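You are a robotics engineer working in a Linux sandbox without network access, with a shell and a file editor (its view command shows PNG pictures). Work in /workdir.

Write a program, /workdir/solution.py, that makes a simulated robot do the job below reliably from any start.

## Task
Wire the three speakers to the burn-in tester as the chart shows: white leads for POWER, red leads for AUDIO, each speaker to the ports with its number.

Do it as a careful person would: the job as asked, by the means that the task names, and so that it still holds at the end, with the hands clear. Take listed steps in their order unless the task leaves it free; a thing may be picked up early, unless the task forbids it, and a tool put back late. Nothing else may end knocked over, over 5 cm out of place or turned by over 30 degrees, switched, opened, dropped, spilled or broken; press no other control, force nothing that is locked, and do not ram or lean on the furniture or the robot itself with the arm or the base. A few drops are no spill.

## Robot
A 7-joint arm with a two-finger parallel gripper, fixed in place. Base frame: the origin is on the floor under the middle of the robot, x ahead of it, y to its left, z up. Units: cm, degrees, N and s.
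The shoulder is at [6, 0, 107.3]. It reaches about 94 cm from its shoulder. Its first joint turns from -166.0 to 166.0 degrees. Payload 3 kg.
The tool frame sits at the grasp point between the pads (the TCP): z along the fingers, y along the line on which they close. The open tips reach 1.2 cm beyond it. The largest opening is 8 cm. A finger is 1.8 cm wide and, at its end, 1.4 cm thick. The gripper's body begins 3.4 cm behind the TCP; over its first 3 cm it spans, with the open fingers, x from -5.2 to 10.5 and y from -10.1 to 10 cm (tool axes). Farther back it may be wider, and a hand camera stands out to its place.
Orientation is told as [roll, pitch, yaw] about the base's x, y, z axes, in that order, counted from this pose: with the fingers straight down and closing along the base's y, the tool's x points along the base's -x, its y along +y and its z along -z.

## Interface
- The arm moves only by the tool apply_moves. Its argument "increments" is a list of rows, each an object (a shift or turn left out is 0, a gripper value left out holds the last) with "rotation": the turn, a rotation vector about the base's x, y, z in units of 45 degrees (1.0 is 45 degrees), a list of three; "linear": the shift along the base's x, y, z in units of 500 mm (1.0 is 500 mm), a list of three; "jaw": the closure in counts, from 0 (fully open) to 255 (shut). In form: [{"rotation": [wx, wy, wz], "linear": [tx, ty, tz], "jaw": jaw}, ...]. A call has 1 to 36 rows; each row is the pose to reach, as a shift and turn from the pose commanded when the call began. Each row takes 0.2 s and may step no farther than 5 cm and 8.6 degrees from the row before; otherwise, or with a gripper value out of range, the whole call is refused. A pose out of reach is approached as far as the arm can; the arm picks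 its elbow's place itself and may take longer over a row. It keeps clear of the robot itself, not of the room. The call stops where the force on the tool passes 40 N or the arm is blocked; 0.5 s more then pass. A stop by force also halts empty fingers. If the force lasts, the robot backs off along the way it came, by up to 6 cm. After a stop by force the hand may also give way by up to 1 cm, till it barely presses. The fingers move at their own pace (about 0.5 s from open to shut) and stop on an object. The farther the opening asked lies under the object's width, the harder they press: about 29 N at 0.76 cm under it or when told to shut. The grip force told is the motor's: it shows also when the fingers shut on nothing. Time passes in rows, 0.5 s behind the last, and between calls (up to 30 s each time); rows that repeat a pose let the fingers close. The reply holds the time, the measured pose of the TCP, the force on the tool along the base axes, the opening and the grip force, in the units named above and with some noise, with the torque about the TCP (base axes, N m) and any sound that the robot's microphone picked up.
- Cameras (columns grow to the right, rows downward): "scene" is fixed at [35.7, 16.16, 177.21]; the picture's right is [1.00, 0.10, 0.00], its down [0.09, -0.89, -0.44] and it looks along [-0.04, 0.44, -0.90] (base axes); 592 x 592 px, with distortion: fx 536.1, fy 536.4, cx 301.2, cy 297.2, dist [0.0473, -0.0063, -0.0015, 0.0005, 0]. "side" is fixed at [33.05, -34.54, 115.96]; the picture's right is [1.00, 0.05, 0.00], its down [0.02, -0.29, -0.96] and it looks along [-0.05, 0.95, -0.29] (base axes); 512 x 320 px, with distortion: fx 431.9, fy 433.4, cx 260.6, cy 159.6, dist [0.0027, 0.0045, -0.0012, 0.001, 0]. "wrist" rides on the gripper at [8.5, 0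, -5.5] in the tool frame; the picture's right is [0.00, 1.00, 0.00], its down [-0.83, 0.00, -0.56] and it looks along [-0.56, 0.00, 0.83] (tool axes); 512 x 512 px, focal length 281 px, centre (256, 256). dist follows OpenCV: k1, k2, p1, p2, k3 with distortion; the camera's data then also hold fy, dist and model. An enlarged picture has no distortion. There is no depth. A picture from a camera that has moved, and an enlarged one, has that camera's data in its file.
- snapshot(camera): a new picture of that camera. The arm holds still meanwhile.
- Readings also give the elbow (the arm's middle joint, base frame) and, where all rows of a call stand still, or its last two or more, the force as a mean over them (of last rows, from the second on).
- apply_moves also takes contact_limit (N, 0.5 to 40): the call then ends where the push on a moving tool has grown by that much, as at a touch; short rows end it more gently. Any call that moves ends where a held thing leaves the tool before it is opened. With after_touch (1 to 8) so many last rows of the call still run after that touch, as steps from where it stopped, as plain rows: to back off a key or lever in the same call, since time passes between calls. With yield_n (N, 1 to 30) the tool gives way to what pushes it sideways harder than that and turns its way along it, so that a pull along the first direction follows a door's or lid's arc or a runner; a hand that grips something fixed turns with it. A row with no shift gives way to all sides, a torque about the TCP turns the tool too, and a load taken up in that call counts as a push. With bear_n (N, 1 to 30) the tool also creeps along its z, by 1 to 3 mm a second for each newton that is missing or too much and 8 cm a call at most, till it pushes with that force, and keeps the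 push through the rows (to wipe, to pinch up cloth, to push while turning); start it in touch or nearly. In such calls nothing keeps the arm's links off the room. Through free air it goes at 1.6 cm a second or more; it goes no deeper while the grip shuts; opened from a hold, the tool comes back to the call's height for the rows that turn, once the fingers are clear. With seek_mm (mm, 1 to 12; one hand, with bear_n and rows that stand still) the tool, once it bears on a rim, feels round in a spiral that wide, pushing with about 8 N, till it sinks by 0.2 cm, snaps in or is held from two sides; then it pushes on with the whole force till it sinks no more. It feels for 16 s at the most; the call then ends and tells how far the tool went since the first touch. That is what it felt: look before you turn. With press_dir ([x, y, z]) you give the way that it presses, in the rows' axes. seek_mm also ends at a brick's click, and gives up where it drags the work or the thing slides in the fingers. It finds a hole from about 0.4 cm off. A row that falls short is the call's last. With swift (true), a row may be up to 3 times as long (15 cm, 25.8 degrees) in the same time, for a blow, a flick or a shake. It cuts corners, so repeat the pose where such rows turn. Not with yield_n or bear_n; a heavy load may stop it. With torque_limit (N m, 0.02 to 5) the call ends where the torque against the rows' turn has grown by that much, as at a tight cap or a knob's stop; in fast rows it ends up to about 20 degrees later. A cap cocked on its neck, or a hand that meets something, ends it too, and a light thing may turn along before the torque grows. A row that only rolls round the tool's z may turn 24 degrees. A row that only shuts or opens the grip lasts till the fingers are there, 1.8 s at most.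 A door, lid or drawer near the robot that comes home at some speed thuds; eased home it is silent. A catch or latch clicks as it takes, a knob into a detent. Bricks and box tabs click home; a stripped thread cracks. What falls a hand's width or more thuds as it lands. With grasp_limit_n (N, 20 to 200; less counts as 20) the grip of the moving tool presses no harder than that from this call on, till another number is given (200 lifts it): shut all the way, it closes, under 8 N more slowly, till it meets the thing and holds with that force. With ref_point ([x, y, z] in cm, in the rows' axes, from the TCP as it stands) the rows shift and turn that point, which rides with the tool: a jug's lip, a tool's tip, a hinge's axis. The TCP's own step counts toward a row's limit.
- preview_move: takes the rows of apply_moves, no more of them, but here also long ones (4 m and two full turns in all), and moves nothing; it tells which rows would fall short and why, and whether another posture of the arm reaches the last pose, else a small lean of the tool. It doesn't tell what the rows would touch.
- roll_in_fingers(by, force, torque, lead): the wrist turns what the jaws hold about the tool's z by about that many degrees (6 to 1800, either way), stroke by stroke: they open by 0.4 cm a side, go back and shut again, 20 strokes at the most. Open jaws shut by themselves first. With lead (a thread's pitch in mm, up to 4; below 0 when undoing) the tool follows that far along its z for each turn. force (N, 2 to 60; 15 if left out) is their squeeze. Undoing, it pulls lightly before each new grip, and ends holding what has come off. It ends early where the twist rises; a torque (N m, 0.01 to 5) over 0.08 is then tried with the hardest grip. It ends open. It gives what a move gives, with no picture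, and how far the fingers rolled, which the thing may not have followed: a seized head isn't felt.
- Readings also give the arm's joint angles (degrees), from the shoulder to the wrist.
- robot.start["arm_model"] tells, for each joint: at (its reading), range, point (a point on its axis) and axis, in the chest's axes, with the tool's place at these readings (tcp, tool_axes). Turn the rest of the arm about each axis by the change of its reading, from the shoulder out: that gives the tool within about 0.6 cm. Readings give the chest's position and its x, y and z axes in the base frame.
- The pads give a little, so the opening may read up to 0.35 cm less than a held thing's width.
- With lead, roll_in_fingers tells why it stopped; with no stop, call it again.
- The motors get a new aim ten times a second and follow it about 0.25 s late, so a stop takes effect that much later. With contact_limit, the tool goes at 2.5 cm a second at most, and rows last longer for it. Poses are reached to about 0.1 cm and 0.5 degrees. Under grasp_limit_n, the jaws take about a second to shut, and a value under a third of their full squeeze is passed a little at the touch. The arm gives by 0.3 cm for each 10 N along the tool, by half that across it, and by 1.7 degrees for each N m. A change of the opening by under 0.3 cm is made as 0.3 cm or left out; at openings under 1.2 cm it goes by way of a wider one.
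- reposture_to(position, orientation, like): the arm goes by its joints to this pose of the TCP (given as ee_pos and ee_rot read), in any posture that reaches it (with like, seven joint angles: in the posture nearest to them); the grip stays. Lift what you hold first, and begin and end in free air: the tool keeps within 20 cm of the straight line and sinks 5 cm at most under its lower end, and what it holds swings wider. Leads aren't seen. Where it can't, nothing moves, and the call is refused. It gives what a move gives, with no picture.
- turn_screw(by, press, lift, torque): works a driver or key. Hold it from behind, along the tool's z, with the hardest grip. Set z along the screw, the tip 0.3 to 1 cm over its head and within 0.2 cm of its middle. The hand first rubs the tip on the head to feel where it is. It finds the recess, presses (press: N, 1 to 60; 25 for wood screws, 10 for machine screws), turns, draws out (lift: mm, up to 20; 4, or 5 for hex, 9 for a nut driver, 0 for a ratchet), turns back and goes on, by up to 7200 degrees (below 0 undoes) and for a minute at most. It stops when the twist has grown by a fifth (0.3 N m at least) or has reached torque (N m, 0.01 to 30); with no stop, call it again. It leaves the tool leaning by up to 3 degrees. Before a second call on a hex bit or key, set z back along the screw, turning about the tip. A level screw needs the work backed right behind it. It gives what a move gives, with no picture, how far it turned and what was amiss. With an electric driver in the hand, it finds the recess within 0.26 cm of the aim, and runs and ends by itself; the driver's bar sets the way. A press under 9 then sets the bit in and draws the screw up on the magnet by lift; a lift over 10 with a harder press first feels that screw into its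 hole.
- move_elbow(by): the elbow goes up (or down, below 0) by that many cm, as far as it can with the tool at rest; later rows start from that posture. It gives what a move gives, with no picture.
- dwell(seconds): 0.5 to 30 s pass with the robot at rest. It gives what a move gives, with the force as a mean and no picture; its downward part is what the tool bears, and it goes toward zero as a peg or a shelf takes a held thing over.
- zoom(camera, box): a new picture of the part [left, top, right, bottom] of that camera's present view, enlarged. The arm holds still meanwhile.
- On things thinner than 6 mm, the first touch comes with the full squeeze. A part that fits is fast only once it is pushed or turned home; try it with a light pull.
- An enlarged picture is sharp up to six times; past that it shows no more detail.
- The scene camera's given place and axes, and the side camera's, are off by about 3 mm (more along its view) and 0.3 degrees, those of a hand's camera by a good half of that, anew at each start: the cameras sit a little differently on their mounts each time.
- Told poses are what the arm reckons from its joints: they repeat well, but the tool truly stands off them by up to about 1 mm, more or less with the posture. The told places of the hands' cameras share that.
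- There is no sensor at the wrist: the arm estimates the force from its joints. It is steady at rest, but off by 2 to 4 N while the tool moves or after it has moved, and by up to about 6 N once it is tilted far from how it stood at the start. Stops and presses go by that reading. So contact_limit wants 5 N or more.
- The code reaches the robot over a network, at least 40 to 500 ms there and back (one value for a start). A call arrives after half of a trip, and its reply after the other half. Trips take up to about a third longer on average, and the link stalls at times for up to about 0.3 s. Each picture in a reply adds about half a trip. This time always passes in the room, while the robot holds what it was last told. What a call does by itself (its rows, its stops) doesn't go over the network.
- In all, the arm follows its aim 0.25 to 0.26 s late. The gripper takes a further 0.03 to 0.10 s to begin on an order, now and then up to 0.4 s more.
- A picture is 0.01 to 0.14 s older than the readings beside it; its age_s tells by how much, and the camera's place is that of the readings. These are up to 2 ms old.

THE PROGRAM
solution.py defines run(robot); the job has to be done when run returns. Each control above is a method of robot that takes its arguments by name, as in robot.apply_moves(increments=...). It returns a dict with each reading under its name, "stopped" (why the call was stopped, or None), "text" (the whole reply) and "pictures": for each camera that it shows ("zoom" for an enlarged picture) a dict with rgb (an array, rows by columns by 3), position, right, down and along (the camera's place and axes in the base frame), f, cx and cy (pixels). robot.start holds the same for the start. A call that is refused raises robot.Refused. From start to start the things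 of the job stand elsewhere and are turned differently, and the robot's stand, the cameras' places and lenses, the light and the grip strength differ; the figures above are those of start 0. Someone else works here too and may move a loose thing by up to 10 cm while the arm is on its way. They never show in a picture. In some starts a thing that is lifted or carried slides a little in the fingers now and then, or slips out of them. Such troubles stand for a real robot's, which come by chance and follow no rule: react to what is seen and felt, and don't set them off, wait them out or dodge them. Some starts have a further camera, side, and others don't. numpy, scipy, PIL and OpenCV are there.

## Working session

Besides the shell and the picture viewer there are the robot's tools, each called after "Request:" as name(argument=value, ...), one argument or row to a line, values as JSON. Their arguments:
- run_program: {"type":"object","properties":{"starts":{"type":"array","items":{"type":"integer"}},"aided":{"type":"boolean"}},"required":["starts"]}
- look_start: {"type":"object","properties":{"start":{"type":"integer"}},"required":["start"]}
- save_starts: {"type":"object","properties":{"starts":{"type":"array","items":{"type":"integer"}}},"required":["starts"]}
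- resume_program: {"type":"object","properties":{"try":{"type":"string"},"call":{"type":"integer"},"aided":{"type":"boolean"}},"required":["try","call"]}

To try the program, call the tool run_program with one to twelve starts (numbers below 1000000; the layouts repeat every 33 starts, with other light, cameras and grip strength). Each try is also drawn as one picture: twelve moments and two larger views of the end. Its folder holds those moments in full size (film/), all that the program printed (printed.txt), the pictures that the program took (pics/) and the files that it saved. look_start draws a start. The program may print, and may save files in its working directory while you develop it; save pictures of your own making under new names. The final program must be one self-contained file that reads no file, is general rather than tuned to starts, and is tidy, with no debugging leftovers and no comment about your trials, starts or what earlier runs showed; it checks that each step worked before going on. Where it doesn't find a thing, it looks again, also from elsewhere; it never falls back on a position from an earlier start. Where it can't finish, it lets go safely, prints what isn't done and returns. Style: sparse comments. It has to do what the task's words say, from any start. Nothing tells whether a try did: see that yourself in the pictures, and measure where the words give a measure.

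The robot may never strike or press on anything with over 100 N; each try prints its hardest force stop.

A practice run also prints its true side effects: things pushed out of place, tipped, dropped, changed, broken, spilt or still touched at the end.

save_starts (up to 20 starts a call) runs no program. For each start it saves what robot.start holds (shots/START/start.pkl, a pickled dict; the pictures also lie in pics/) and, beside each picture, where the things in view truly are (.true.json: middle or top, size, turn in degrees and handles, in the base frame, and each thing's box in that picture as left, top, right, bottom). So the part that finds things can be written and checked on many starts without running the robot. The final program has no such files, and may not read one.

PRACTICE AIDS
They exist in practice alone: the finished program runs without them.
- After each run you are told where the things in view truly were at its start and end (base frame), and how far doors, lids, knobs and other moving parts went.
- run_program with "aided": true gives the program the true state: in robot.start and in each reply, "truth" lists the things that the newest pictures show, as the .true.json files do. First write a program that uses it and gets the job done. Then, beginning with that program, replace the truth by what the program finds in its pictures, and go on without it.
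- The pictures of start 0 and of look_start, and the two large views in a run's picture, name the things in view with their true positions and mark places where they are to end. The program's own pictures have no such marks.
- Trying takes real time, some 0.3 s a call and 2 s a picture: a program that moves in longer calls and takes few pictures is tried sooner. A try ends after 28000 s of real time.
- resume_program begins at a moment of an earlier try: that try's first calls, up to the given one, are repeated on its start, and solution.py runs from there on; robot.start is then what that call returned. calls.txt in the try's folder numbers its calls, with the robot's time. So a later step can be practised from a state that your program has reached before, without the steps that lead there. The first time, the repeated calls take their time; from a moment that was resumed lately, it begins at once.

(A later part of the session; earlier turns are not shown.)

```bash
cd /workdir && cat src/10_arm.py src/20_view.py src/30_tester.py
```

```text
import itertools

import cv2
import numpy as np
from scipy import ndimage
from scipy.optimize import least_squares
from scipy.spatial import cKDTree
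from scipy.spatial.transform import Rotation

X, Y, Z = np.eye(3)
DOWN = np.diag([-1.0, 1.0, -1.0])


class Trouble(Exception):
    """A step did not work."""


def vec(*a):
    return np.array(a, float)


def unit(a):
    return a / np.maximum(np.linalg.norm(a, axis=-1, keepdims=True), 1e-9)


def wrap(deg):
    return (deg + 180) % 360 - 180


def turn(axis, deg):
    """Rotation matrices about coordinate axis 0, 1 or 2."""
    a = np.radians(deg)
    m = np.zeros(np.shape(a) + (3, 3))
    i, j = (axis + 1) % 3, (axis + 2) % 3
    m[..., axis, axis] = 1
    m[..., i, i] = m[..., j, j] = np.cos(a)
    m[..., j, i] = np.sin(a)
    m[..., i, j] = -np.sin(a)
    return m


def rotvec(m):
    return Rotation.from_matrix(m).as_rotvec(degrees=True)


def rotmat(v):
    return Rotation.from_rotvec(v, degrees=True).as_matrix()


# ---------------------------------------------------------------- kinematics

class Kinematics:
    UPPER, FORE, HAND = vec(8.25, 0, 31.6), vec(-8.25, 0, 38.4), vec(-8.8, 0, 20.7)

    def __init__(self, start):
        model = start["arm_model"]
        self.shoulder = vec(*start["chest position"]) + model["point"][1]
        self.low, self.high = np.array(model["range"], float).T

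    def forward(self, q):
        """TCP, tool axes and Jacobian (cm and radians) for rows of joint angles."""
        r, p, points, axes = np.tile(np.eye(3), (len(q), 1, 1)), np.tile(self.shoulder, (len(q), 1)), [], []
        for i, link in enumerate((0 * X, 0 * X, self.UPPER, self.FORE, 0 * X, self.HAND, 0 * X)):
            points.append(p)
            axes.append(r[:, :, 2 - i % 2])
            r = r @ turn(2 - i % 2, q[:, i])
            p = p + r @ link
        axes = np.array(axes)
        return p, r, np.concatenate([np.cross(axes, p - np.array(points)), 20 * axes], 2).transpose(1, 2, 0)

    def postures(self, p, r, step=3.0):
        """All joint angles within the ranges that reach a pose, sampled along the last joint."""
        q7 = np.arange(self.low[6], self.high[6], step)
        r6 = r @ turn(2, -q7)
        d = np.einsum("nji,nj->ni", r6, p - r6 @ self.HAND - self.shoulder)
        a, b = np.linalg.norm(self.UPPER), np.linalg.norm(self.FORE)
        straight = np.arctan2(self.UPPER[0], self.UPPER[2]) - np.arctan2(self.FORE[0], self.FORE[2])
        found = []
        with np.errstate(invalid="ignore", divide="ignore"):
            q4 = np.degrees(straight + np.arccos(((d * d).sum(1) - a * a - b * b) / (2 * a * b)))
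            v = turn(1, -q4) @ self.UPPER + self.FORE
            for side in (1, -1):
                s5 = -d[:, 1] / v[:, 0]
                c5 = side * np.sqrt(1 - s5 * s5)
                q5 = np.degrees(np.arctan2(s5, c5))
                q6 = np.degrees(np.arctan2(v[:, 0] * c5, v[:, 2]) - np.arctan2(d[:, 0], d[:, 2]))
                q6 = wrap(q6 - 70) + 70
                r3 = r6 @ turn(1, -q6) @ turn(2, -q5) @ turn(1, -q4)
                for s in (1, -1):
                    q1 = np.arctan2(s * r3[:, 1, 2], s * r3[:, 0, 2])
                    q3 = np.arctan2(s * r3[:, 2, 1], -s * r3[:, 2, 0])
                    q2 = s * np.arccos(r3[:, 2, 2])
                    found.append(np.c_[np.degrees(np.c_[q1, q2, q3]), q4, q5, q6, q7])
            q = np.concatenate(found)
            return q[((q > self.low) & (q < self.high)).all(1)]

    def strain(self, q):
        """How awkward postures are: near a limit or a singularity, or with the elbow low or far back."""
        room = np.minimum(q - self.low, self.high - q)
        x, y, z = (turn(2, q[:, 0]) @ turn(1, q[:, 1]) @ turn(2, q[:, 2]) @ self.UPPER).T
        agility = np.linalg.svd(self.forward(q)[2], compute_uv=False)[:, -1]
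        behind = np.maximum(0, -x + 0.8 * np.maximum(y, 0) - 14) * (x < 6)
        return ((np.maximum(0, 20 - room) ** 2).sum(1) / 30 + (np.maximum(0, 14 - z) / 6) ** 2 + (32 - z) / 15
                + (behind / 2) ** 2 + np.maximum(0, 4.5 - agility) ** 2)

    def worst_strain(self, q, path):
        """The arm follows a path with the least joint motion; this is the worst that it meets on the way."""
        worst = self.strain(q)
        for goal, goal_r in path:
            before = q
            for _ in range(3):
                p, r, jac = self.forward(q)
                miss = np.c_[goal - p, 20 * np.radians(rotvec(goal_r @ r.transpose(0, 2, 1)))]
                inverse = jac.transpose(0, 2, 1) @ np.linalg.inv(jac @ jac.transpose(0, 2, 1) + 0.05 * np.eye(6))
                q = q + np.clip(np.degrees((inverse @ miss[..., None])[..., 0]), -15, 15)
            jerk = np.maximum(0, np.abs(q - before).max(1) - 15)
            worst = np.maximum(worst, self.strain(q) + jerk + 100 * (np.linalg.norm(miss, axis=1) > 0.3))
        return worst


# ---------------------------------------------------------------- cameras

class View:
    """A picture with its camera: place p, and axes (right, down, along) as columns of r."""

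    def __init__(self, data):
        self.rgb = data["rgb"]
        self.p = vec(*data["position"])
        u, _, v = np.linalg.svd(np.c_[data["right"], data["down"], data["along"]])
        self.r = u @ v
        self.f, self.c = data["f"], vec(data["cx"], data["cy"])
        self.lens = np.array([[self.f, 0, self.c[0]], [0, data.get("fy", self.f), self.c[1]], [0, 0, 1]])
        self.dist = np.array(data.get("dist", [0] * 5), float)

    def pixel(self, points):
        q = (np.asarray(points) - self.p) @ self.r
        return q[..., :2] / np.maximum(q[..., 2:], 1e-3) * self.f + self.c

    def ray(self, pixels):
        pixels = np.asarray(pixels, float)
        n = cv2.undistortPoints(pixels.reshape(-1, 1, 2), self.lens, self.dist).reshape(-1, 2)
        return (np.c_[n, np.ones(len(n))] @ self.r.T).reshape(pixels.shape[:-1] + (3,))

    def hit(self, pixels, axis, level):
        """Where the rays of pixels meet the plane on which a coordinate has this level."""
        ray = self.ray(pixels)
        return self.p + ray * ((level - self.p[axis]) / ray[..., axis])[..., None]

    def shows(self, points, margin=0):
        uv = self.pixel(points)
        return ((uv > margin) & (uv < vec(*self.rgb.shape[1::-1]) - 1 - margin)).all(-1)

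    def sample(self, points, image=None):
        uv = self.pixel(points).astype(np.float32)
        image = self.rgb if image is None else image
        return cv2.remap(image, uv[..., 0], uv[..., 1], cv2.INTER_LINEAR, borderMode=cv2.BORDER_REPLICATE)


def grid(origin, a, b, span_a, span_b, step):
    """Points of a plane, rows along b and columns along a."""
    s, t = (np.arange(lo, hi + step / 2, step) for lo, hi in (span_a, span_b))
    return origin + s[None, :, None] * a + t[:, None, None] * b


# ---------------------------------------------------------------- the arm

def hand(heading, lean):
    """Tool axes with the camera behind the fingers, which lean forward along the heading."""
    return turn(2, 90 + heading) @ turn(1, -lean) @ DOWN


def between(p0, r0, p1, r1, step=4.5, swing=8.0):
    w = rotvec(r1 @ r0.T)
    n = max(1, int(np.ceil(max(np.linalg.norm(p1 - p0) / step, np.linalg.norm(w) / swing))))
    return [(p0 + (p1 - p0) * k / n, rotmat(w * k / n) @ r0) for k in range(1, n + 1)]


def route(stops):
    return [pose for a, b in zip(stops, stops[1:]) for pose in between(*a, *b)]


class Arm:
    """The robot, with all poses in a working frame that can be set."""

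    def __init__(self, robot):
        self.robot, self.kin = robot, Kinematics(robot.start)
        self.origin, self.axes = np.zeros(3), np.eye(3)
        self.mount_shift, self.mount_turn = np.zeros(3), np.eye(3)
        self.read(robot.start)
        self.wrist = View(robot.start["pictures"]["wrist"])

    def read(self, reply):
        self.reply = reply
        self.p = (vec(*reply["ee_pos"]) - self.origin) @ self.axes
        self.r = self.axes.T @ Rotation.from_euler("xyz", reply["ee_rot"], degrees=True).as_matrix() @ DOWN
        self.q, self.width = vec(*reply["joint angles"]), reply["grip_width"]
        self.force = vec(*reply["force"]) @ self.axes
        self.stopped = reply["stopped"]
        self.holding = reply["grasp_force"] > 5 and self.width > 0.08

    def shift_frame(self, origin, yaw):
        self.origin, self.axes = self.origin + self.axes @ origin, self.axes @ turn(2, yaw)
        self.read(self.reply)

    def in_base(self, p, r):
        return self.origin + self.axes @ p, self.axes @ r

    def rows(self, path, gap=None):
        rows = [{"linear": list(self.axes @ (p - self.p) / 50),
                 "rotation": list(self.axes @ rotvec(r @ self.r.T) / 45)} for p, r in path]
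        for row in rows if gap is not None else ():
            row["jaw"] = int(np.clip(round(255 * (1 - gap / 8.1)), 0, 255))
        return rows

    def run(self, path, gap=None, **options):
        self.read(self.robot.apply_moves(increments=self.rows(path, gap), **options))

    def line(self, p, r=None, gap=None, step=4.5, rest=1, **options):
        path = between(self.p, self.r, p, self.r if r is None else r, step)
        self.run(path + path[-1:] * rest, gap, **options)

    def go(self, *stops, gap=None):
        """Moves through free air, and makes sure of getting there."""
        path = route([(self.p, self.r), *stops])
        while path:
            start, part, path = (self.p, self.r), path[:34], path[34:]
            self.run(between(*start, *part[0])[:-1] + part + part[-1:] * (not path), gap)
            if self.stopped or np.linalg.norm(self.p - part[-1][0]) > 1 or np.linalg.norm(rotvec(self.r @ part[-1][1].T)) > 3:
                raise Trouble("the arm did not get where it was sent")

    def best_posture(self, stops):
        """Strain and joint angles of the posture to begin these stops in."""
        q = self.kin.postures(*self.in_base(*stops[0]))
        if not len(q):
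            return np.inf, None
        far = np.abs(q - self.q).max(1) / 150
        order = np.argsort(self.kin.strain(q) + far)[:60]
        strain = self.kin.worst_strain(q[order], [self.in_base(*pose) for pose in route(stops)])
        best = (strain + far[order]).argmin()
        return strain[best], q[order[best]]

    def grip(self, gap):
        self.line(self.p, gap=gap)

    def repose(self, p, r, like):
        p, r = self.in_base(p, r)
        angles = Rotation.from_matrix(r @ DOWN).as_euler("xyz", degrees=True)
        try:
            self.read(self.robot.reposture_to(position=list(p), orientation=list(angles), like=list(like)))
        except self.robot.Refused as refusal:
            raise Trouble(str(refusal)) from refusal
        if self.stopped:
            raise Trouble("the arm was stopped on its way")

    def view(self, data):
        view = View(data)
        view.p = (view.p + view.r @ self.mount_shift - self.origin) @ self.axes
        view.r = self.axes.T @ view.r @ self.mount_turn
        return view

    def photo(self):
        return self.view(self.robot.snapshot(camera="wrist")["pictures"]["wrist"])

    def zoom_pixel(self, centre, times):
        size = self.wrist.rgb.shape[0]
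        half = int(size / times / 2)
        x, y = (int(v) for v in np.clip(centre, half, size - half))
        return self.view(self.robot.zoom(camera="wrist", box=[x - half, y - half, x + half, y + half])["pictures"]["zoom"])

    def zoom(self, point, times):
        q = ((point - self.p) @ self.r - EYE[0]) @ EYE[1]
        return self.zoom_pixel(q[:2] / q[2] * self.wrist.f + self.wrist.c, times)


PAD_CORNER = vec(1.04, 0.81, -0.76)
EYE = vec(8.5, 0, -5.55), np.c_[Y, -0.827 * X - 0.5622 * Z, -0.5622 * X + 0.827 * Z]


def pad_corner(view, side):
    """Pixel of the pointed outer corner of a dark finger pad."""
    value = cv2.GaussianBlur(view.rgb.max(2).astype(np.float32), (0, 0), 1)
    pad = np.median(value[200:320, 200:312])
    _, labels, stats, _ = cv2.connectedComponentsWithStats((value < 1.45 * pad + 8).astype(np.uint8))
    rows, cols = np.nonzero(labels[170:400] == 1 + stats[1:, 4].argmax())
    tip = cols * side >= (cols * side).max() - 1
    return vec((cols * side).max() * side, 170 + rows[tip].mean())


def fit_mount(sights):
    """Shift and turn of the hand camera off its told place, from pad corners at known openings."""
    def misses(x):
        out = []
        for view, side, width in sights:
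            corner = PAD_CORNER * vec(1, side, 1) + side * width / 2 * Y
            q = ((corner - EYE[0]) @ EYE[1] - x[:3]) @ turn(2, x[3])
            out += list(q[:2] / q[2] * view.f + view.c - pad_corner(view, side))
        return out
    fit = least_squares(misses, np.zeros(4))
    return fit.x[:3], turn(2, fit.x[3]), np.abs(fit.fun).max()


# ---------------------------------------------------------------- the tester
# Its frame: x to the right along its face, y into it, z up from the mat.

def find_buttons(view, level):
    """The tester's origin and yaw from the row of three orange buttons, or None."""
    hsv = cv2.cvtColor(view.rgb, cv2.COLOR_RGB2HSV)
    mask = cv2.inRange(hsv, (8, 140, 110), (19, 255, 255))
    count, _, stats, centres = cv2.connectedComponentsWithStats(mask)
    blobs = [i for i in np.argsort(-stats[:, 4])[:25] if i and stats[i, 4] > 8]
    best = None
    for a, b, c in itertools.permutations([view.hit(centres[i], 2, level + 15.3) for i in blobs], 3):
        miss = abs(np.linalg.norm(a - c) - 22.4) + np.linalg.norm(a + c - 2 * b)
        right = unit(c - a)
        inward = np.cross(Z, right)
        if inward @ (b - view.p) > -25 and miss < 3 and (best is None or miss < best[0]) and inward @ b > 0:
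            best = miss, b + 1.7 * right - 2.6 * inward - 15.3 * Z, np.degrees(np.arctan2(right[1], right[0]))
    return best and best[1:]


HOLE = {"wide": (1.3, 0.55), "slim": (0.95, 0.38), "red": (0.45, 0.45)}
LOW, HIGH = 3.0, 9.8
TESTER_PORTS = [("wide", vec(x, 0, LOW)) for x in (-13.1, -8.5, -3.9)] + [("red", vec(x, 0, LOW)) for x in (3.9, 8.5, 13.1)]
SPEAKERS = (-11.2, 0.0, 11.2)
TESTER_OUTLINE = np.array([(s * x, y, z) for s in (1, -1) for x, y, z in
                           ((17.2, 0, 0), (19.7, 4, 0), (17.2, 0, 6), (16.5, 0, 17), (17, 14, 17))])


def find_hole(view, kind, guess, reach):
    """The middle of a port on the face's plane near the guess, and how well it matches."""
    step, rim = 0.02, 0.06
    half = vec(*HOLE[kind]) / 2 + rim
    span = np.round((half + 0.14) / step) * step
    xz = np.abs(grid(0 * X, X, Z, (-span[0], span[0]), (-span[1], span[1]), step)[..., ::2])
    outside = np.linalg.norm(xz, axis=2) - half[0] if kind == "red" else (xz - half).max(2)
    pattern = np.clip(outside / 0.04 + 0.5, 0, 1).astype(np.float32)
    wide = span + reach
    red = view.sample(grid(guess, X, Z, (-wide[0], wide[0]), (-wide[1], wide[1]), step))[..., 0].astype(np.float32)
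    label = np.percentile(red, 75)
    _, score, _, at = cv2.minMaxLoc(cv2.matchTemplate(np.clip(red, 0.6 * label, 0.92 * label), pattern, cv2.TM_CCOEFF_NORMED))
    return guess + vec(at[0] * step - reach, 0, at[1] * step - reach), score


def fit_tester(views):
    """Shift and yaw of the tester against the working frame, from its six ports."""
    sights = []
    for view, (kind, port) in itertools.product(views, TESTER_PORTS):
        if view.shows(port, 45):
            place, score = find_hole(view, kind, port, 1.0)
            if score > 0.75:
                sights.append((view, port, view.pixel(place)))
    if len({port[0] for _, port, _ in sights}) < 4:
        raise Trouble("the tester's ports are not in sight")
    fit = least_squares(lambda x: np.concatenate([v.pixel(x[:3] + turn(2, x[3]) @ port) - uv for v, port, uv in sights]),
                        np.zeros(4), loss="soft_l1")
    return fit.x[:3], fit.x[3], np.median(np.abs(fit.fun))
```

```bash
cd /workdir && cat src/40_leads.py dbg.py lg.sh sv.py dv.py e7.py e6.py; ls
```

```text
# ---------------------------------------------------------------- seeing the leads

BODY, NECK, CABLE = 2.6, 1.0, 26.0
WIDTH = {"wide": 1.6, "slim": 1.2, "red": 1.04}
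THICK = {"wide": 0.9, "slim": 0.8, "red": 1.04}
TIP = {"wide": 0.9, "slim": 0.65, "red": 1.4}
COLOUR = {"wide": "white", "slim": "white", "red": "red"}


def blur(image, sigma):
    return cv2.GaussianBlur(image.astype(np.float32), (0, 0), sigma)


def ramp(value, zero, one):
    return np.clip((value - zero) / (one - zero), 0, 1).astype(np.float32)


def disc(radius):
    return cv2.getStructuringElement(cv2.MORPH_ELLIPSE, (2 * int(radius) + 1,) * 2)


def direction(heading):
    a = np.radians(heading)
    return np.stack([-np.sin(a), np.cos(a)], -1)


def heading_of(d):
    return np.degrees(np.arctan2(-d[..., 0], d[..., 1]))


def placed(at, heading, local):
    """Points given as (ahead, to the left) of poses on the mat."""
    d = direction(heading)[..., None, :]
    return np.asarray(at)[..., None, :] + local[:, :1] * d + local[:, 1:] * d[..., ::-1] * vec(-1, 1)


def patch(along, across):
    return np.array(list(itertools.product(along, across)), float)


class Plug:
    """A plug on the mat; at is the middle of its body."""

    def __init__(self, kind, at, heading, score=0.0):
        self.kind, self.at, self.heading, self.score = kind, np.asarray(at, float), float(wrap(heading)), score

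    def point(self, forward):
        return self.at + forward * direction(self.heading)

    def same_as(self, other, distance, angle):
        return np.linalg.norm(self.at - other.at) < distance and abs(wrap(self.heading - other.heading)) < angle


class Map:
    """Pictures from one place, laid out on the mat, with how white and how red each spot is."""

    def __init__(self, views, span_x, span_y, step, mat_edge=None, level=0.45):
        self.corner, self.step, self.eye, self.level = vec(span_x[0], span_y[0]), step, views[0].p, level
        points = grid(level * Z, X, Y, span_x, span_y, step)
        self.x, self.y = points[..., 0], points[..., 1]
        self.rgb, mat = np.zeros(points.shape, np.float32), np.ones(points.shape, np.float32)
        self.seen = np.zeros(self.x.shape, bool)
        for view in views:
            rgb, inside = view.sample(points).astype(np.float32), view.shows(points, 1)
            self.rgb[inside], mat[inside] = rgb[inside], self.mat_colour(rgb, inside)[inside]
            self.seen |= inside
        r, g, b = blur(self.rgb, 0.04 / step).transpose(2, 0, 1) + 1
        self.bare = (r / b < 1.3 * mat[..., 0] / mat[..., 2]) & self.seen
        self.mat_edge = self.find_edges() if mat_edge is None else mat_edge
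        self.shade = {"white": (g / mat[..., 1] - 1) / (np.minimum(2.0, 250 / mat[..., 1]) - 1), "red": (r - g) / mat[..., 1]}
        self.shade["white"] *= ramp(r / b, 0.6, 0.8)
        rim = self.y[:, 0] < self.mat_edge[1] + 0.1
        if rim.any():
            usual = np.median(b[rim & (self.y[:, 0] > self.mat_edge[1] - 1.6)], axis=0) if (rim & (self.y[:, 0] > self.mat_edge[1] - 1.6)).any() else b[0]
            usual = ndimage.median_filter(usual, int(7 / step), mode="mirror")
            self.shade["white"][rim] = (b[rim] - usual) / np.maximum(np.minimum(0.3 * usual, 252 - usual), 12)
        self.ink = {"white": ramp(self.shade["white"], 0.2, 0.7), "red": ramp((r - g) / (r + g), 0.12, 0.4)}
        away = (abs(self.x) < 17.2) & (self.y > 0)
        if self.eye[2] > 25:
            outline = cv2.convexHull(self.cell(self.seen_at(TESTER_OUTLINE)).astype(np.int32))
            away |= cv2.fillConvexPoly(np.zeros(self.x.shape, np.uint8), outline, 1) > 0
        away |= ~self.seen | (self.x < self.mat_edge[0] + 0.15) | (self.y < self.mat_edge[1] - 1.9)
        solid = ~self.bare & ~away & (self.y > self.mat_edge[1])
        self.solid = cv2.morphologyEx(solid.astype(np.uint8), cv2.MORPH_OPEN, disc(2.0 / step))
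        away |= cv2.dilate(self.solid, np.ones((int(0.9 / step),) * 2, np.uint8)) > 0
        for colour in self.ink:
            self.ink[colour][away] = 0
            self.shade[colour] = np.where(away, 0, np.maximum(self.shade[colour], 0)).astype(np.float32)
        self.hidden = away.astype(np.float32)
        self.leads = np.maximum(self.ink["white"], self.ink["red"])

    def mat_colour(self, rgb, inside):
        """The colour of the bare mat about each spot."""
        blue = (inside & (rgb[..., 2] > 1.4 * rgb[..., 0]) & (rgb[..., 2] > 50)).astype(np.float32)
        size = np.maximum((vec(*blue.shape[::-1]) * self.step * 2).astype(int), 2)
        weight, total = (blur(cv2.resize(a, size, interpolation=cv2.INTER_AREA), 4) for a in (blue, rgb * blue[..., None]))
        mean = (rgb * blue[..., None]).sum((0, 1)) / max(blue.sum(), 1) + 1
        return cv2.resize(((total + 1e-3 * mean) / (weight[..., None] + 1e-3)).astype(np.float32), blue.shape[::-1])

    def find_edges(self):
        rows = self.bare[:, (self.x[0] > -30) & (self.x[0] < 40)].mean(1) > 0.3
        cols = self.bare[(self.y[:, 0] > -20) & (self.y[:, 0] < 0)].mean(0) > 0.3
        return vec(self.x[0, cols.argmax()], self.y[rows.argmax(), 0])

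    def seen_at(self, points):
        """Where points in space show in the map."""
        return (self.eye + (points - self.eye) * (self.eye[2] - self.level) / (self.eye[2] - points[..., 2:]))[..., :2]

    def cell(self, xy):
        return (xy - self.corner) / self.step

    def read(self, image, xy):
        c = self.cell(xy)
        return ndimage.map_coordinates(image, [c[..., 1], c[..., 0]], order=1, mode="constant")

    def plug_score(self, kind, at, heading):
        ink, half, tip = self.ink[COLOUR[kind]], WIDTH[kind] / 2, BODY / 2 + TIP[kind]

        def mean(along, across):
            return self.read(ink, placed(at, heading, patch(along, across))).mean(-1)
        length = np.linspace(-1.05, 1.05, 5)
        flanks = np.stack([mean(length, [s * (half + 0.3)]) for s in (1, -1)])
        shoulders = np.stack([mean([-2.0, -2.4], [s * max(half - 0.1, 0.55)]) for s in (1, -1)])
        beyond = mean([1.75, 2.2] if kind == "red" else [tip + 0.35, tip + 0.8], [-0.25, 0, 0.25])
        return (mean(length, [0.14 - half, half - 0.14]) + 0.5 * mean(length, [0]) + 0.5 * mean([-1.7, -2.1, -2.5, -2.9], [0]) - 1
                - 0.3 * flanks.min(0) - 0.2 * flanks.mean(0) - 0.2 * shoulders.min(0) - 0.1 * shoulders.mean(0) - 0.35 * beyond)

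    def polish(self, kind, at, heading):
        moves = np.array(list(itertools.product((0, -1, 1), repeat=3)))
        for size in (0.2, 0.2, 0.1, 0.1, 0.05):
            ats, headings = at + size * moves[:, :2], heading + 25 * size * moves[:, 2]
            scores = self.plug_score(kind, ats, headings)
            near = np.exp((scores - scores.max()) / 0.02)
            at, heading = near @ ats / near.sum(), near @ headings / near.sum()
        return Plug(kind, at, heading, float(self.plug_score(kind, at[None], vec(heading))[0]))

    def plugs(self, kinds):
        """The plugs of these kinds, all of one colour, the clearest first."""
        every = max(1, int(round(0.24 / self.step)))
        thick = blur(self.ink[COLOUR[kinds[0]]], 0.3 / self.step)[::every, ::every] > 0.66
        ats = np.c_[self.x[::every, ::every][thick], self.y[::every, ::every][thick]]
        headings, found = np.arange(0, 360, 12.0), []
        for kind in kinds if len(ats) else ():
            scores = self.plug_score(kind, ats[:, None], headings[None])
            for _ in range(14):
                i, j = np.unravel_index(scores.argmax(), scores.shape)
                if scores[i, j] < 0.35:
                    break
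                found.append(self.polish(kind, ats[i], headings[j]))
                scores[np.linalg.norm(ats - ats[i], axis=1) < 0.9] = 0
        kept = []
        for plug in sorted(found, key=lambda p: -p.score):
            axis = placed(plug.at, plug.heading, patch([-1, 0, 1], [0]))
            if plug.score > 0.5 and all(cKDTree(placed(k.at, k.heading, patch(np.linspace(-1.5, 1.3, 8), [0]))).query(axis)[0].min() > 0.7 for k in kept):
                kept.append(plug)
        return kept

    def breadth(self, plug):
        across = np.arange(-1.1, 1.11, 0.05)
        cuts = self.read(self.shade["white"], placed(plug.at, plug.heading, patch(np.linspace(-0.8, 0.8, 7), across)))
        cuts = cuts.reshape(7, -1)
        return float(np.median(ramp(cuts / max(np.percentile(cuts, 75), 0.1), 0.6, 0.9).sum(1)) * 0.05)

    def trace(self, colour, start, heading, ends):
        """Follows a cable for its whole length; gives its best course and the best one to each of the plugs."""
        pace, bends = 0.5, vec(0, -6, 6, -13, 13, -22, 22, -34, 34)
        cover = np.maximum(self.ink[colour], np.maximum(0.75 * self.leads, 0.7 * self.hidden))
        fan = patch([0], [-0.3, -0.15, 0, 0.15, 0.3])
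        at = np.repeat(placed(start, heading, fan), 5, 0)
        way = heading + np.tile(vec(-24, -12, 0, 12, 24), 5)
        cost, history, arrivals = np.zeros(25), [(at, None)], {}

        def course(n, i):
            points = []
            for places, parents in history[n::-1]:
                points.append(places[i])
                i = i if parents is None else parents[i]
            return np.array(points[::-1])
        for n in range(1, int((CABLE + 3.5) / pace)):
            parent = np.repeat(np.arange(len(at)), len(bends))
            bend = np.tile(bends, len(at))
            way = way[parent] + bend
            at = at[parent] + pace * direction(way)
            middle, left, right = self.read(self.shade[colour], placed(at, way, patch([0], [0, 0.26, -0.26]))).T
            ridge = ramp((middle - np.maximum(left, right)) / np.maximum(middle, 0.3), -0.15, 0.25)
            gap = 1 - self.read(cover, placed(at, way, patch([-0.25, 0], [0]))).mean(1)
            cost = cost[parent] + 2.5 * gap + 0.25 * (1 - ridge) + (bend / 20) ** 2
            order = np.argsort(cost)
            order = order[cost[order] < cost[order[0]] + 12]
            key = np.round(np.c_[at / 0.18, way % 360 / 11]).astype(np.int64)[order] @ [10 ** 6, 10 ** 2, 1]
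            keep = order[np.sort(np.unique(key, return_index=True)[1])[:400]]
            at, way, cost = at[keep], way[keep], cost[keep]
            history.append((at, parent[keep]))
            if n == int(CABLE / pace):
                loose_end = course(n, 0)
            for j, plug in enumerate(ends if n * pace > CABLE - 3.5 else ()):
                forward, aside = ((plug.point(-BODY / 2 - NECK) - at) @ np.c_[direction(plug.heading), direction(plug.heading + 90)]).T
                length = n * pace + forward
                total = (cost * CABLE / (n * pace) + (np.maximum(abs(length - CABLE) - 0.6, 0) / 0.6) ** 2 + (aside / 0.3) ** 2
                         + (wrap(way - plug.heading) / 35) ** 2 + 99 * (abs(forward) > 0.3))
                i = total.argmin()
                if total[i] < min(30, arrivals.get(j, (30,))[0]):
                    arrivals[j] = total[i], course(n, i), length[i]
        return loose_end, arrivals


def front_edge(view, plug):
    """How far the front of a plug's body lies ahead of where it was thought to be."""
    ahead, left = (np.r_[direction(plug.heading + a), 0] for a in (0, 90))
    top = np.r_[plug.point(BODY / 2), THICK[plug.kind] - 0.03]
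    strip = view.sample(grid(top, left, ahead, (-0.16, 0.16), (-1.0, 1.0), 0.02)).mean(1)
    tone = strip[:, 0] - strip[:, 1] if plug.kind == "red" else strip.sum(1)
    drop = -ndimage.gaussian_filter1d(tone, 1.5, order=1)
    first = np.argmax(drop > 0.4 * drop.max())
    return (first + drop[first:first + 6].argmax()) * 0.02 - 1.0


class End:
    """A free plug with its cable; the other end is in this port of the tester, or is the mate lying on the mat."""

    def __init__(self, colour, plug, cable, port=None, mate=None, margin=0.0):
        self.colour, self.plug, self.cable, self.port, self.mate, self.margin = colour, plug, cable, port, mate, margin


def covered(survey, end):
    """How often leads of the other colour lie across this one."""
    other = survey.ink["white" if end.colour == "red" else "red"]
    line = resample(np.r_[[end.plug.at], end.cable, [end.mate.at]], 0.08)
    return ndimage.label((survey.read(other, line) > 0.5) & (survey.read(survey.ink[end.colour], line) < 0.3))[1]


def find_ends(survey, colour, ports, loose, plugged, last_seen):
    """Pairs the plugs of one colour with the ports in use, and so many loose leads' plugs with each other."""
    seated = cKDTree(np.array([survey.seen_at(port - d * Y) for port in plugged for d in np.arange(0, 3, 0.3)] + [(99, 99)]))
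    plugs = [plug for plug in survey.plugs(["wide", "slim"] if colour == "white" else ["red"])
             if seated.query(plug.at)[0] > 0.9][:len(ports) + 2 * loose + 2]
    slimness = [ramp(survey.breadth(p), 1.55, 1.2) if colour == "white" else 0.0 for p in plugs]
    roots = [(survey.seen_at(TESTER_PORTS[i][1] - (BODY + NECK) * Y), 180.0) for i in ports]
    roots += [(p.point(-BODY / 2 - NECK), p.heading + 180) for p in plugs]
    traces = [survey.trace(colour, at, heading, plugs) for at, heading in roots]
    first = len(ports)

    def link(a, b):
        tries = [traces[a][1].get(b - first)] + [traces[b][1].get(a - first)] * (a >= first)
        cost = min([t[0] for t in tries if t], default=99)
        if colour == "white":
            cost += 4 * (1 - (slimness[b - first] if a < first else abs(slimness[a - first] - slimness[b - first])))
        before = last_seen.get(ports[a]) if a < first else None
        if before and before.same_as(plugs[b - first], 0.8, 12):
            cost = min(cost, 20) - 6
        return cost

    def pairings(rest, spare):
        if not rest:
            yield 0.0, {}
            return
        a = rest[0]
        for cost, pairs in pairings(rest[1:], spare):
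            yield cost + (20 if a < first else 3 + 10 * ramp(plugs[a - first].score, 0.5, 0.9)), pairs
        for b in rest[1:]:
            if b >= first and (a < first or spare) and link(a, b) < 30:
                for cost, pairs in pairings([n for n in rest[1:] if n != b], spare - (a >= first)):
                    yield cost + link(a, b), {a: b, b: a, **pairs}
    ranked = sorted(pairings(list(range(len(roots))), loose), key=lambda t: t[0])
    best, pairs = ranked[0]
    ends = []
    for a, plug in enumerate(plugs, first):
        b = pairs.get(a)
        if b is None:
            if plug.score > 0.8:
                ends.append(End(colour, plug, traces[a][0]))
            continue
        margin = min(c for c, other in ranked if min(other.get(a, -1), first) != min(b, first)) - best
        if a - first in traces[b][1]:
            cable = traces[b][1][a - first][1][::-1]
        else:
            cable = traces[a][0] if b < first else traces[a][1][b - first][1]
        if colour == "white":
            plug.kind = "slim" if b < first or survey.breadth(plug) < survey.breadth(plugs[b - first]) else "wide"
        ends.append(End(colour, plug, cable, ports[b] if b < first else None, None if b < first else plugs[b - first], margin))
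    return ends + [End(colour, None, traces[a][0][::-1], ports[a]) for a in range(first) if a not in pairs]


import pickle, time, os
np.set_printoptions(precision=2,suppress=True,linewidth=200)
_n=[0]; _W=[None]
def _plain(x):
    if isinstance(x,Map): return None
    if isinstance(x,View): return dict(vars(x),rgb=cv2.imencode('.png',x.rgb)[1],_view=1)
    if isinstance(x,(Plug,End)): return {k:_plain(v) for k,v in vars(x).items()}
    if isinstance(x,(list,tuple)): return [_plain(v) for v in x]
    return x
def note(tag,*a):
    w=_W[0]; arm=w.arm; extra=None
    if tag in TRUTH and 'truth' in w.robot.start:
        t=w.robot.snapshot(camera='wrist').get('truth')
        if t: extra=[(x['name'].split()[0],(vec(*x['centre'])-arm.origin)@arm.axes,wrap(x['yaw']-rotvec(arm.axes)[2]),x['tilt'],x.get('foot_top_z')) for x in t if 'plug' in x['name']]
    txt=[x for x in a if isinstance(x,(str,int,float,np.ndarray,np.number,np.bool_,dict,type(None)))]
    if tag=='survey': txt=['%s%s@%s:%.0f'%(e.plug.kind[0] if e.plug else '?','' if e.port is None else e.port,e.plug.at.round() if e.plug else '',e.margin) for e in a[1]]
    if tag=='close': txt=[(p.at-a[2].at,round(p.heading-a[2].heading)) for p in a[3]]
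    with open('log.txt','a') as f: print('%d t%.0f'%(_n[0],arm.reply['time_s']),tag,*[('%.2f'%x if isinstance(x,float) else x) for x in txt],file=f)
    with open('log.pkl','ab') as f: pickle.dump(dict(n=_n[0],tag=tag,a=_plain(a),p=arm.p,r=arm.r,q=arm.q,width=arm.width,truth=extra,origin=arm.origin,axes=arm.axes,done={k:set(v) for k,v in w.done.items()},mat_edge=w.mat_edge,shoulder=arm.kin.shoulder),f)
    _n[0]+=1
TRUTH=('close','held','pushed')
def run(robot):
    _W[0]=Wiring(robot)
    try: _W[0].work()
    except Exception:
        import traceback
        with open('log.txt','a') as f: f.write(traceback.format_exc())
        print('CRASH',traceback.format_exc().splitlines()[-1])
#!/bin/sh
awk '/ job /{if(!J)next} / (held|close|hole|hang|inhand) /{next} / push /{last=$0; n++; next} {if(n){print "   (" n ") " last; n=0}; print}' J=$J runs/$1/log.txt | sed 's/np.float64//g; s/array//g; s/\(\.[0-9][0-9]\)[0-9]*/\1/g; s/  */ /g; s/\[ /[/g; s/ \]/]/g; s/, .posture.*//' | tr -d "'()" | cut -c1-${2:-170}
from dv import *
# sv.py run first last [scale] : survey maps
run=sys.argv[1]; L=load(run,['survey']); sel=eval('list(range(len(L)))[%s]'%sys.argv[2]); sc=float(sys.argv[3]) if len(sys.argv)>3 else 0.6
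ims=[drawmap(Map(L[i]['a'][2],(-42,50),(-29,10),0.08,L[i]['mat_edge']),L[i]['a'][1],sc) for i in sel]
show(ims,2,['%d n%d'%(i,L[i]['n']) for i in sel])
import pickle,glob,sys,json,os,time,mont
for _f in sorted(glob.glob('/workdir/src/*.py')): exec(compile(open(_f).read(),_f,'exec'))
np.set_printoptions(precision=2,suppress=True,linewidth=200)
def asview(d):
    v=View.__new__(View); v.__dict__.update(d); return v
def loadlog(run):
    o,M,log=pickle.load(open(run+'/log.pkl','rb'))
    return o,M,[(l[0],asview(l[1]))+l[2:] if isinstance(l[1],dict) and 'rgb' in l[1] else l for l in log]
def show(ims,cols,labels=None,out='/workdir/v/a.png'):
    mont.mont([np.ascontiguousarray(i[...,::-1]) if i.ndim==3 else cv2.cvtColor(np.clip(i,0,255).astype(np.uint8),cv2.COLOR_GRAY2BGR) for i in ims],cols,out,labels)
def _rv(x):
    if isinstance(x,dict) and x.get('_view'):
        d=dict(x); d['rgb']=cv2.imdecode(d['rgb'],1); return asview(d)
    if isinstance(x,list): return [_rv(v) for v in x]
    return x
def load(run,tags=None):
    if not run.startswith('runs'): run='runs/'+run
    out=[]
    with open('/workdir/'+run+'/log.pkl','rb') as f:
        while True:
            try: e=pickle.load(f)
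            except EOFError: break
            if tags is None or e['tag'] in tags: e['a']=_rv(e['a']); out.append(e)
    return out
def asplug(d): return d and Plug(d['kind'],d['at'],d['heading'],d['score'])
def surveys(run):
    for e in load(run,['survey']):
        yield e, Map(e['a'][2],(-42,50),(-29,10),0.08,e['mat_edge'])
def drawmap(m,ends,scale=0.7):
    im=np.clip(m.rgb,0,255).astype(np.uint8).copy()
    for d in ends:
        d=d if isinstance(d,dict) else dict(vars(d),plug=d.plug and vars(d.plug))
        col=(0,255,0) if d['margin']>4 else (255,255,0)
        cv2.polylines(im,[(m.cell(np.array(d['cable']))).astype(np.int32)],False,col,1)
        if d['plug']:
            p=asplug(d['plug']); c=m.cell(p.at).astype(int); t=m.cell(p.point(2.5)).astype(int)
            cv2.line(im,tuple(map(int,c)),tuple(map(int,t)),(0,0,0),2)
    im=im[::-1].copy()
    for d in ends:
        d=d if isinstance(d,dict) else dict(vars(d),plug=d.plug and vars(d.plug))
        if d['plug']:
            c=m.cell(d['plug']['at']).astype(int); cv2.putText(im,'%s%s:%.0f'%(d['plug']['kind'][0],'' if d['port'] is None else d['port'],d['margin']),(int(c[0])+10,int(im.shape[0]-c[1])-10),0,0.6,(255,255,0),2)
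    return cv2.resize(im,None,fx=scale,fy=scale,interpolation=cv2.INTER_AREA)
from e6 import *
for run in sorted(glob.glob('runs/011_*'))[::2]:
    m,truth=getmap(run); o,M,log=loadlog(run); w=fake(int(run[14:]),o,M); w.survey=m; w.mat_edge=m.mat_edge; w.room=Room(m,[])
    ends=find_ends(m,'white',[],3,[],{})+find_ends(m,'red',[],3,[],{}); t=time.time()
    j,aw=w.choose_job(ends); t1=time.time(); s=w.choose_shift(aw) if aw else None
    print(run[9:],j.end.plug.kind,j.end.plug.at,len(aw),s and (round(s.cost,1),s.at,s.goal,s.outcome.at,round(s.outcome.heading)),'%.1f %.1f'%(t1-t,time.time()-t1))
from e4 import *
import dv
class FR:
    Refused=Exception
def fake(k,o,M):
    r=FR(); r.start=pickle.load(open('shots/%d/start.pkl'%(k%33),'rb')); w=Wiring(r); w.arm.origin,w.arm.axes=o,M; return w
if __name__=='__main__':
  for run in sorted(glob.glob('runs/011_*')):
    m,truth=getmap(run); o,M,log=loadlog(run); w=fake(int(run[14:]),o,M); w.survey=m; w.mat_edge=m.mat_edge; w.room=Room(m,[])
    ends=find_ends(m,'white',[],3)+find_ends(m,'red',[],3); L=[]
    dv.note=lambda t,*a:L.append('%s%s/%d>%d c%.2f s%.1f'%(a[0][0],a[1].round().astype(int),a[2],a[3],a[4],a[5]))
    t=time.time(); j=w.choose_job(ends); t1=time.time(); s=w.choose_shift(ends)
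    print(run[9:],' | '.join(L),'%.1f %.1f'%(t1-t,time.time()-t1))
base.py
build.sh
dbg.py
dev.py
dv.py
e1.py
e2.py
e3.py
e4.py
e5.py
e6.py
e7.py
e8.py
e9.py
ed.py
exp.py
frames.pkl
keep_015.py
kin.py
lg.sh
m1.py
m2.py
m3.py
m4.py
mont.py
ov.py
pics
pp.py
runs
shots
solution.py
src
start0
sv.py
t1.py
t2.py
t3.py
t4.py
t5.py
v
w32.pkl
```

```bash
cd /workdir && J=1 ./lg.sh 015_start7 | cut -c1-200 | head -90; python3 sv.py 015_start7 0:8 0.6
```

```text
0 t11 calibrated [-0.02 0.23 -0.25] 2.92 [0.01 -0.21 0.16] -0.38 0.23
1 t15 survey w@[-33. -8.]:24 w@[-34. -2.]:24 s@[-2. -4.]:24 s@[10. -9.]:24 w@[-15. -18.]:24 s@[-4. -9.]:24 r@[7. -13.]:24 r@[3. -21.]:24 r@[26. -14.]:24 r@[-4. -15.]:24 r
2 t15 job wide [-32.51 -7.88] 96 0 0.00 6.40 3
3 t15 job wide [-34.14 -2.11] 77 0 0.00 119.20 3
4 t15 job wide [-15.3 -18.06] 144 0 0.00 1.60 6
5 t15 job red [7.26 -12.6] 90 5 0.82 inf 3.00
6 t15 job red [3.25 -21.04] 89 5 0.00 4.00 6.00
7 t15 job red [26.03 -14.44] -90 5 0.79 inf 3.00
8 t15 job red [-4.25 -15.13] 90 5 0.00 1.80 3.00
9 t15 job red [33.68 -20.6] -90 5 0.00 3.70 6.00
10 t15 job red [37.7 -11.83] -89 5 0.00 inf 3.00
11 t15 shift {cost: 2.88, at: [15.21, -12.12], heading: 96.56, lean: 0, gap: 1.79, goal: [3.95, -18.62], swing: 25.0, end: None, outcome: {kind: red, at: [-3.76, -18.65],
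12 t30 gripped cable [15.21 -12.14 1.07] 0.22
13 t41 survey w@[-33. -8.]:24 w@[-15. -18.]:24 w@[-34. -2.]:24 s@[10. -9.]:24 s@[-2. -4.]:24 s@[-4. -9.]:24 r@[3. -21.]:24 r@[26. -15.]:23 r@[26. -13.]:23 r@[-3. -15.]:23
14 t41 job wide [-32.5 -7.95] 96 0 0.00 6.30 3
15 t41 job wide [-15.3 -18.1] 144 0 0.00 1.60 6
16 t41 job wide [-34.22 -2.15] 77 0 0.00 125.40 3
17 t41 job red [3.3 -21.37] 89 5 0.00 3.50 6.00
18 t41 job red [26.12 -14.58] -91 5 2.07 inf 3.00
19 t41 job red [26.04 -12.55] -80 5 2.06 inf 3.00
20 t41 job red [-3.22 -14.64] 56 5 1.37 inf 3.00
21 t41 job red [33.71 -20.6] -90 5 0.00 3.70 6.00
22 t41 job red [-4.3 -15.95] 90 5 1.99 inf 3.00
24 t55 gripped wide [-31.27 -8.07 1.35] 1.50
 8 35 t73 push [-0.06 0.63 0.01] [0.95 -10.9 1.3] 1.50 True None
36 t74 pushed wide tester 0 home
37 t80 survey w@[-15. -18.]:23 w@[-34. -2.]:24 s@[10. -9.]:23 s0@[-32. -14.]:30 s@[-4. -9.]:24 r@[3. -21.]:24 r@[26. -15.]:23 r@[26. -13.]:23 r@[-3. -15.]:23 r@[34. -21.]
38 t80 job wide [-15.25 -18.06] 144 1 0.00 1.40 3
39 t80 job wide [-34.12 -2.11] 77 1 0.00 120.20 3
40 t80 job red [3.31 -21.4] 89 5 0.00 4.80 6.00
41 t80 job red [26.15 -14.59] -91 5 2.05 inf 3.00
42 t80 job red [25.92 -12.6] -81 5 2.02 inf 3.00
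43 t80 job red [-3.21 -14.62] 56 5 1.39 inf 3.00
44 t80 job red [33.76 -20.63] -90 5 0.00 3.70 6.00
45 t80 job red [-4.27 -15.95] 90 5 1.97 inf 3.00
47 t96 gripped wide [-14.62 -17.44 1.4] 1.50
 8 58 t116 push [-0.04 0.78 -0.01] [1.04 -9.4 1.7] 1.50 True None
59 t117 pushed wide tester 1 home
60 t123 survey w@[-34. -2.]:25 s1@[-27. -18.]:31 s@[-4. -9.]:25 s0@[-32. -14.]:36 r@[3. -21.]:24 r@[26. -15.]:23 r@[26. -13.]:23 r@[-3. -15.]:23 r@[34. -21.]:24 r@[-4. -1
61 t123 job wide [-34.28 -2.08] 77 2 0.00 128.70 0
62 t123 job red [3.26 -21.4] 89 5 0.00 4.80 6.00
63 t123 job red [26.11 -14.59] -91 5 2.05 inf 3.00
64 t123 job red [25.9 -12.6] -80 5 2.07 inf 3.00
65 t123 job red [-3.27 -14.62] 56 5 1.43 inf 3.00
66 t123 job red [33.6 -20.62] -90 5 0.00 3.70 6.00
67 t123 job red [-4.33 -15.95] 90 5 1.99 inf 3.00
68 t123 shift {cost: 3.17, at: [15.17, -15.31], heading: 93.46, lean: 0, gap: 1.79, goal: [22.1 , -19.31], swing: -25.0, end: None, outcome: {kind: red, at: [30.25, -14.2
69 t139 gripped cable [15.16 -15.31 1.18] 0.32
70 t149 survey w@[-34. -2.]:24 s1@[-27. -18.]:37 s@[-4. -9.]:24 s0@[-32. -14.]:37 r@[33. -16.]:23 r@[3. -21.]:24 r@[3. -15.]:22 r@[4. -14.]:22 r@[34. -21.]:24 r@[33. -19.
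71 t149 job wide [-34.12 -2.13] 77 2 0.00 139.30 0
72 t149 job red [32.67 -16.27] -71 5 0.24 3.70 0
73 t149 job red [3.32 -21.37] 89 5 0.00 4.40 0
74 t149 job red [3.08 -15.48] 82 5 1.62 inf 0
75 t149 job red [3.79 -14.33] 56 5 1.26 inf 0
76 t149 job red [33.72 -20.63] -89 5 1.88 inf 0
77 t149 job red [33.05 -19.38] -91 5 2.29 inf 0
79 t163 gripped red [4.3 -21.58 1.34] 0.83
 14 96 t186 push [-0.04 1.37 -0.] [0.77 -16.2 -1.7] 0.83 True None
97 t187 pushed red tester 5 home
98 t193 survey w@[-34. -2.]:24 s1@[-27. -18.]:36 s@[-4. -9.]:24 s0@[-32. -14.]:36 r5@[33. -13.]:30 r@[33. -16.]:23 r@[33. -19.]:23 r@[3. -15.]:23 r@[4. -14.]:23
99 t193 job wide [-34.17 -2.06] 77 2 0.00 115.50 0
100 t193 job red [32.67 -16.26] -71 4 0.23 5.70 3.00
101 t193 job red [33.06 -19.36] -90 4 0.31 inf 3.00
102 t193 job red [2.98 -15.45] 83 4 1.70 inf 3.00
103 t193 job red [3.79 -14.32] 56 4 1.27 inf 3.00
104 t193 shift {cost: 4.69, at: [22.09, -19.34], heading: 77.31, lean: 0, gap: 1.79, goal: [25.56, -21.34], swing: -25.0, end: None, outcome: {kind: red, at: [34.78, -18.
105 t209 gripped cable [22.08 -19.33 1.08] 0.32
106 t218 survey w@[-34. -2.]:24 s1@[-27. -18.]:37 s@[-4. -9.]:24 s0@[-32. -14.]:36 r5@[33. -13.]:36 r@[7. -16.]:23 r@[7. -15.]:22 r@[37. -22.]:23 r@[36. -23.]:22
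107 t218 job wide [-34.13 -2.12] 77 2 0.00 134.60 0
108 t218 job red [6.88 -16.2] 79 4 2.01 inf 3.00
109 t218 job red [7.48 -14.7] 61 4 1.96 inf 3.00
110 t218 job red [36.69 -21.73] -91 4 1.98 inf 3.00
111 t218 job red [36.34 -23.08] -99 4 1.81 inf 3.00
112 t218 stuck
113 t224 survey w@[-34. -2.]:24 s1@[-27. -18.]:36 s@[-4. -9.]:24 s0@[-32. -14.]:36 r5@[33. -13.]:36 r@[7. -16.]:23 r@[8. -15.]:22 r@[37. -22.]:23 r@[36. -23.]:22
```

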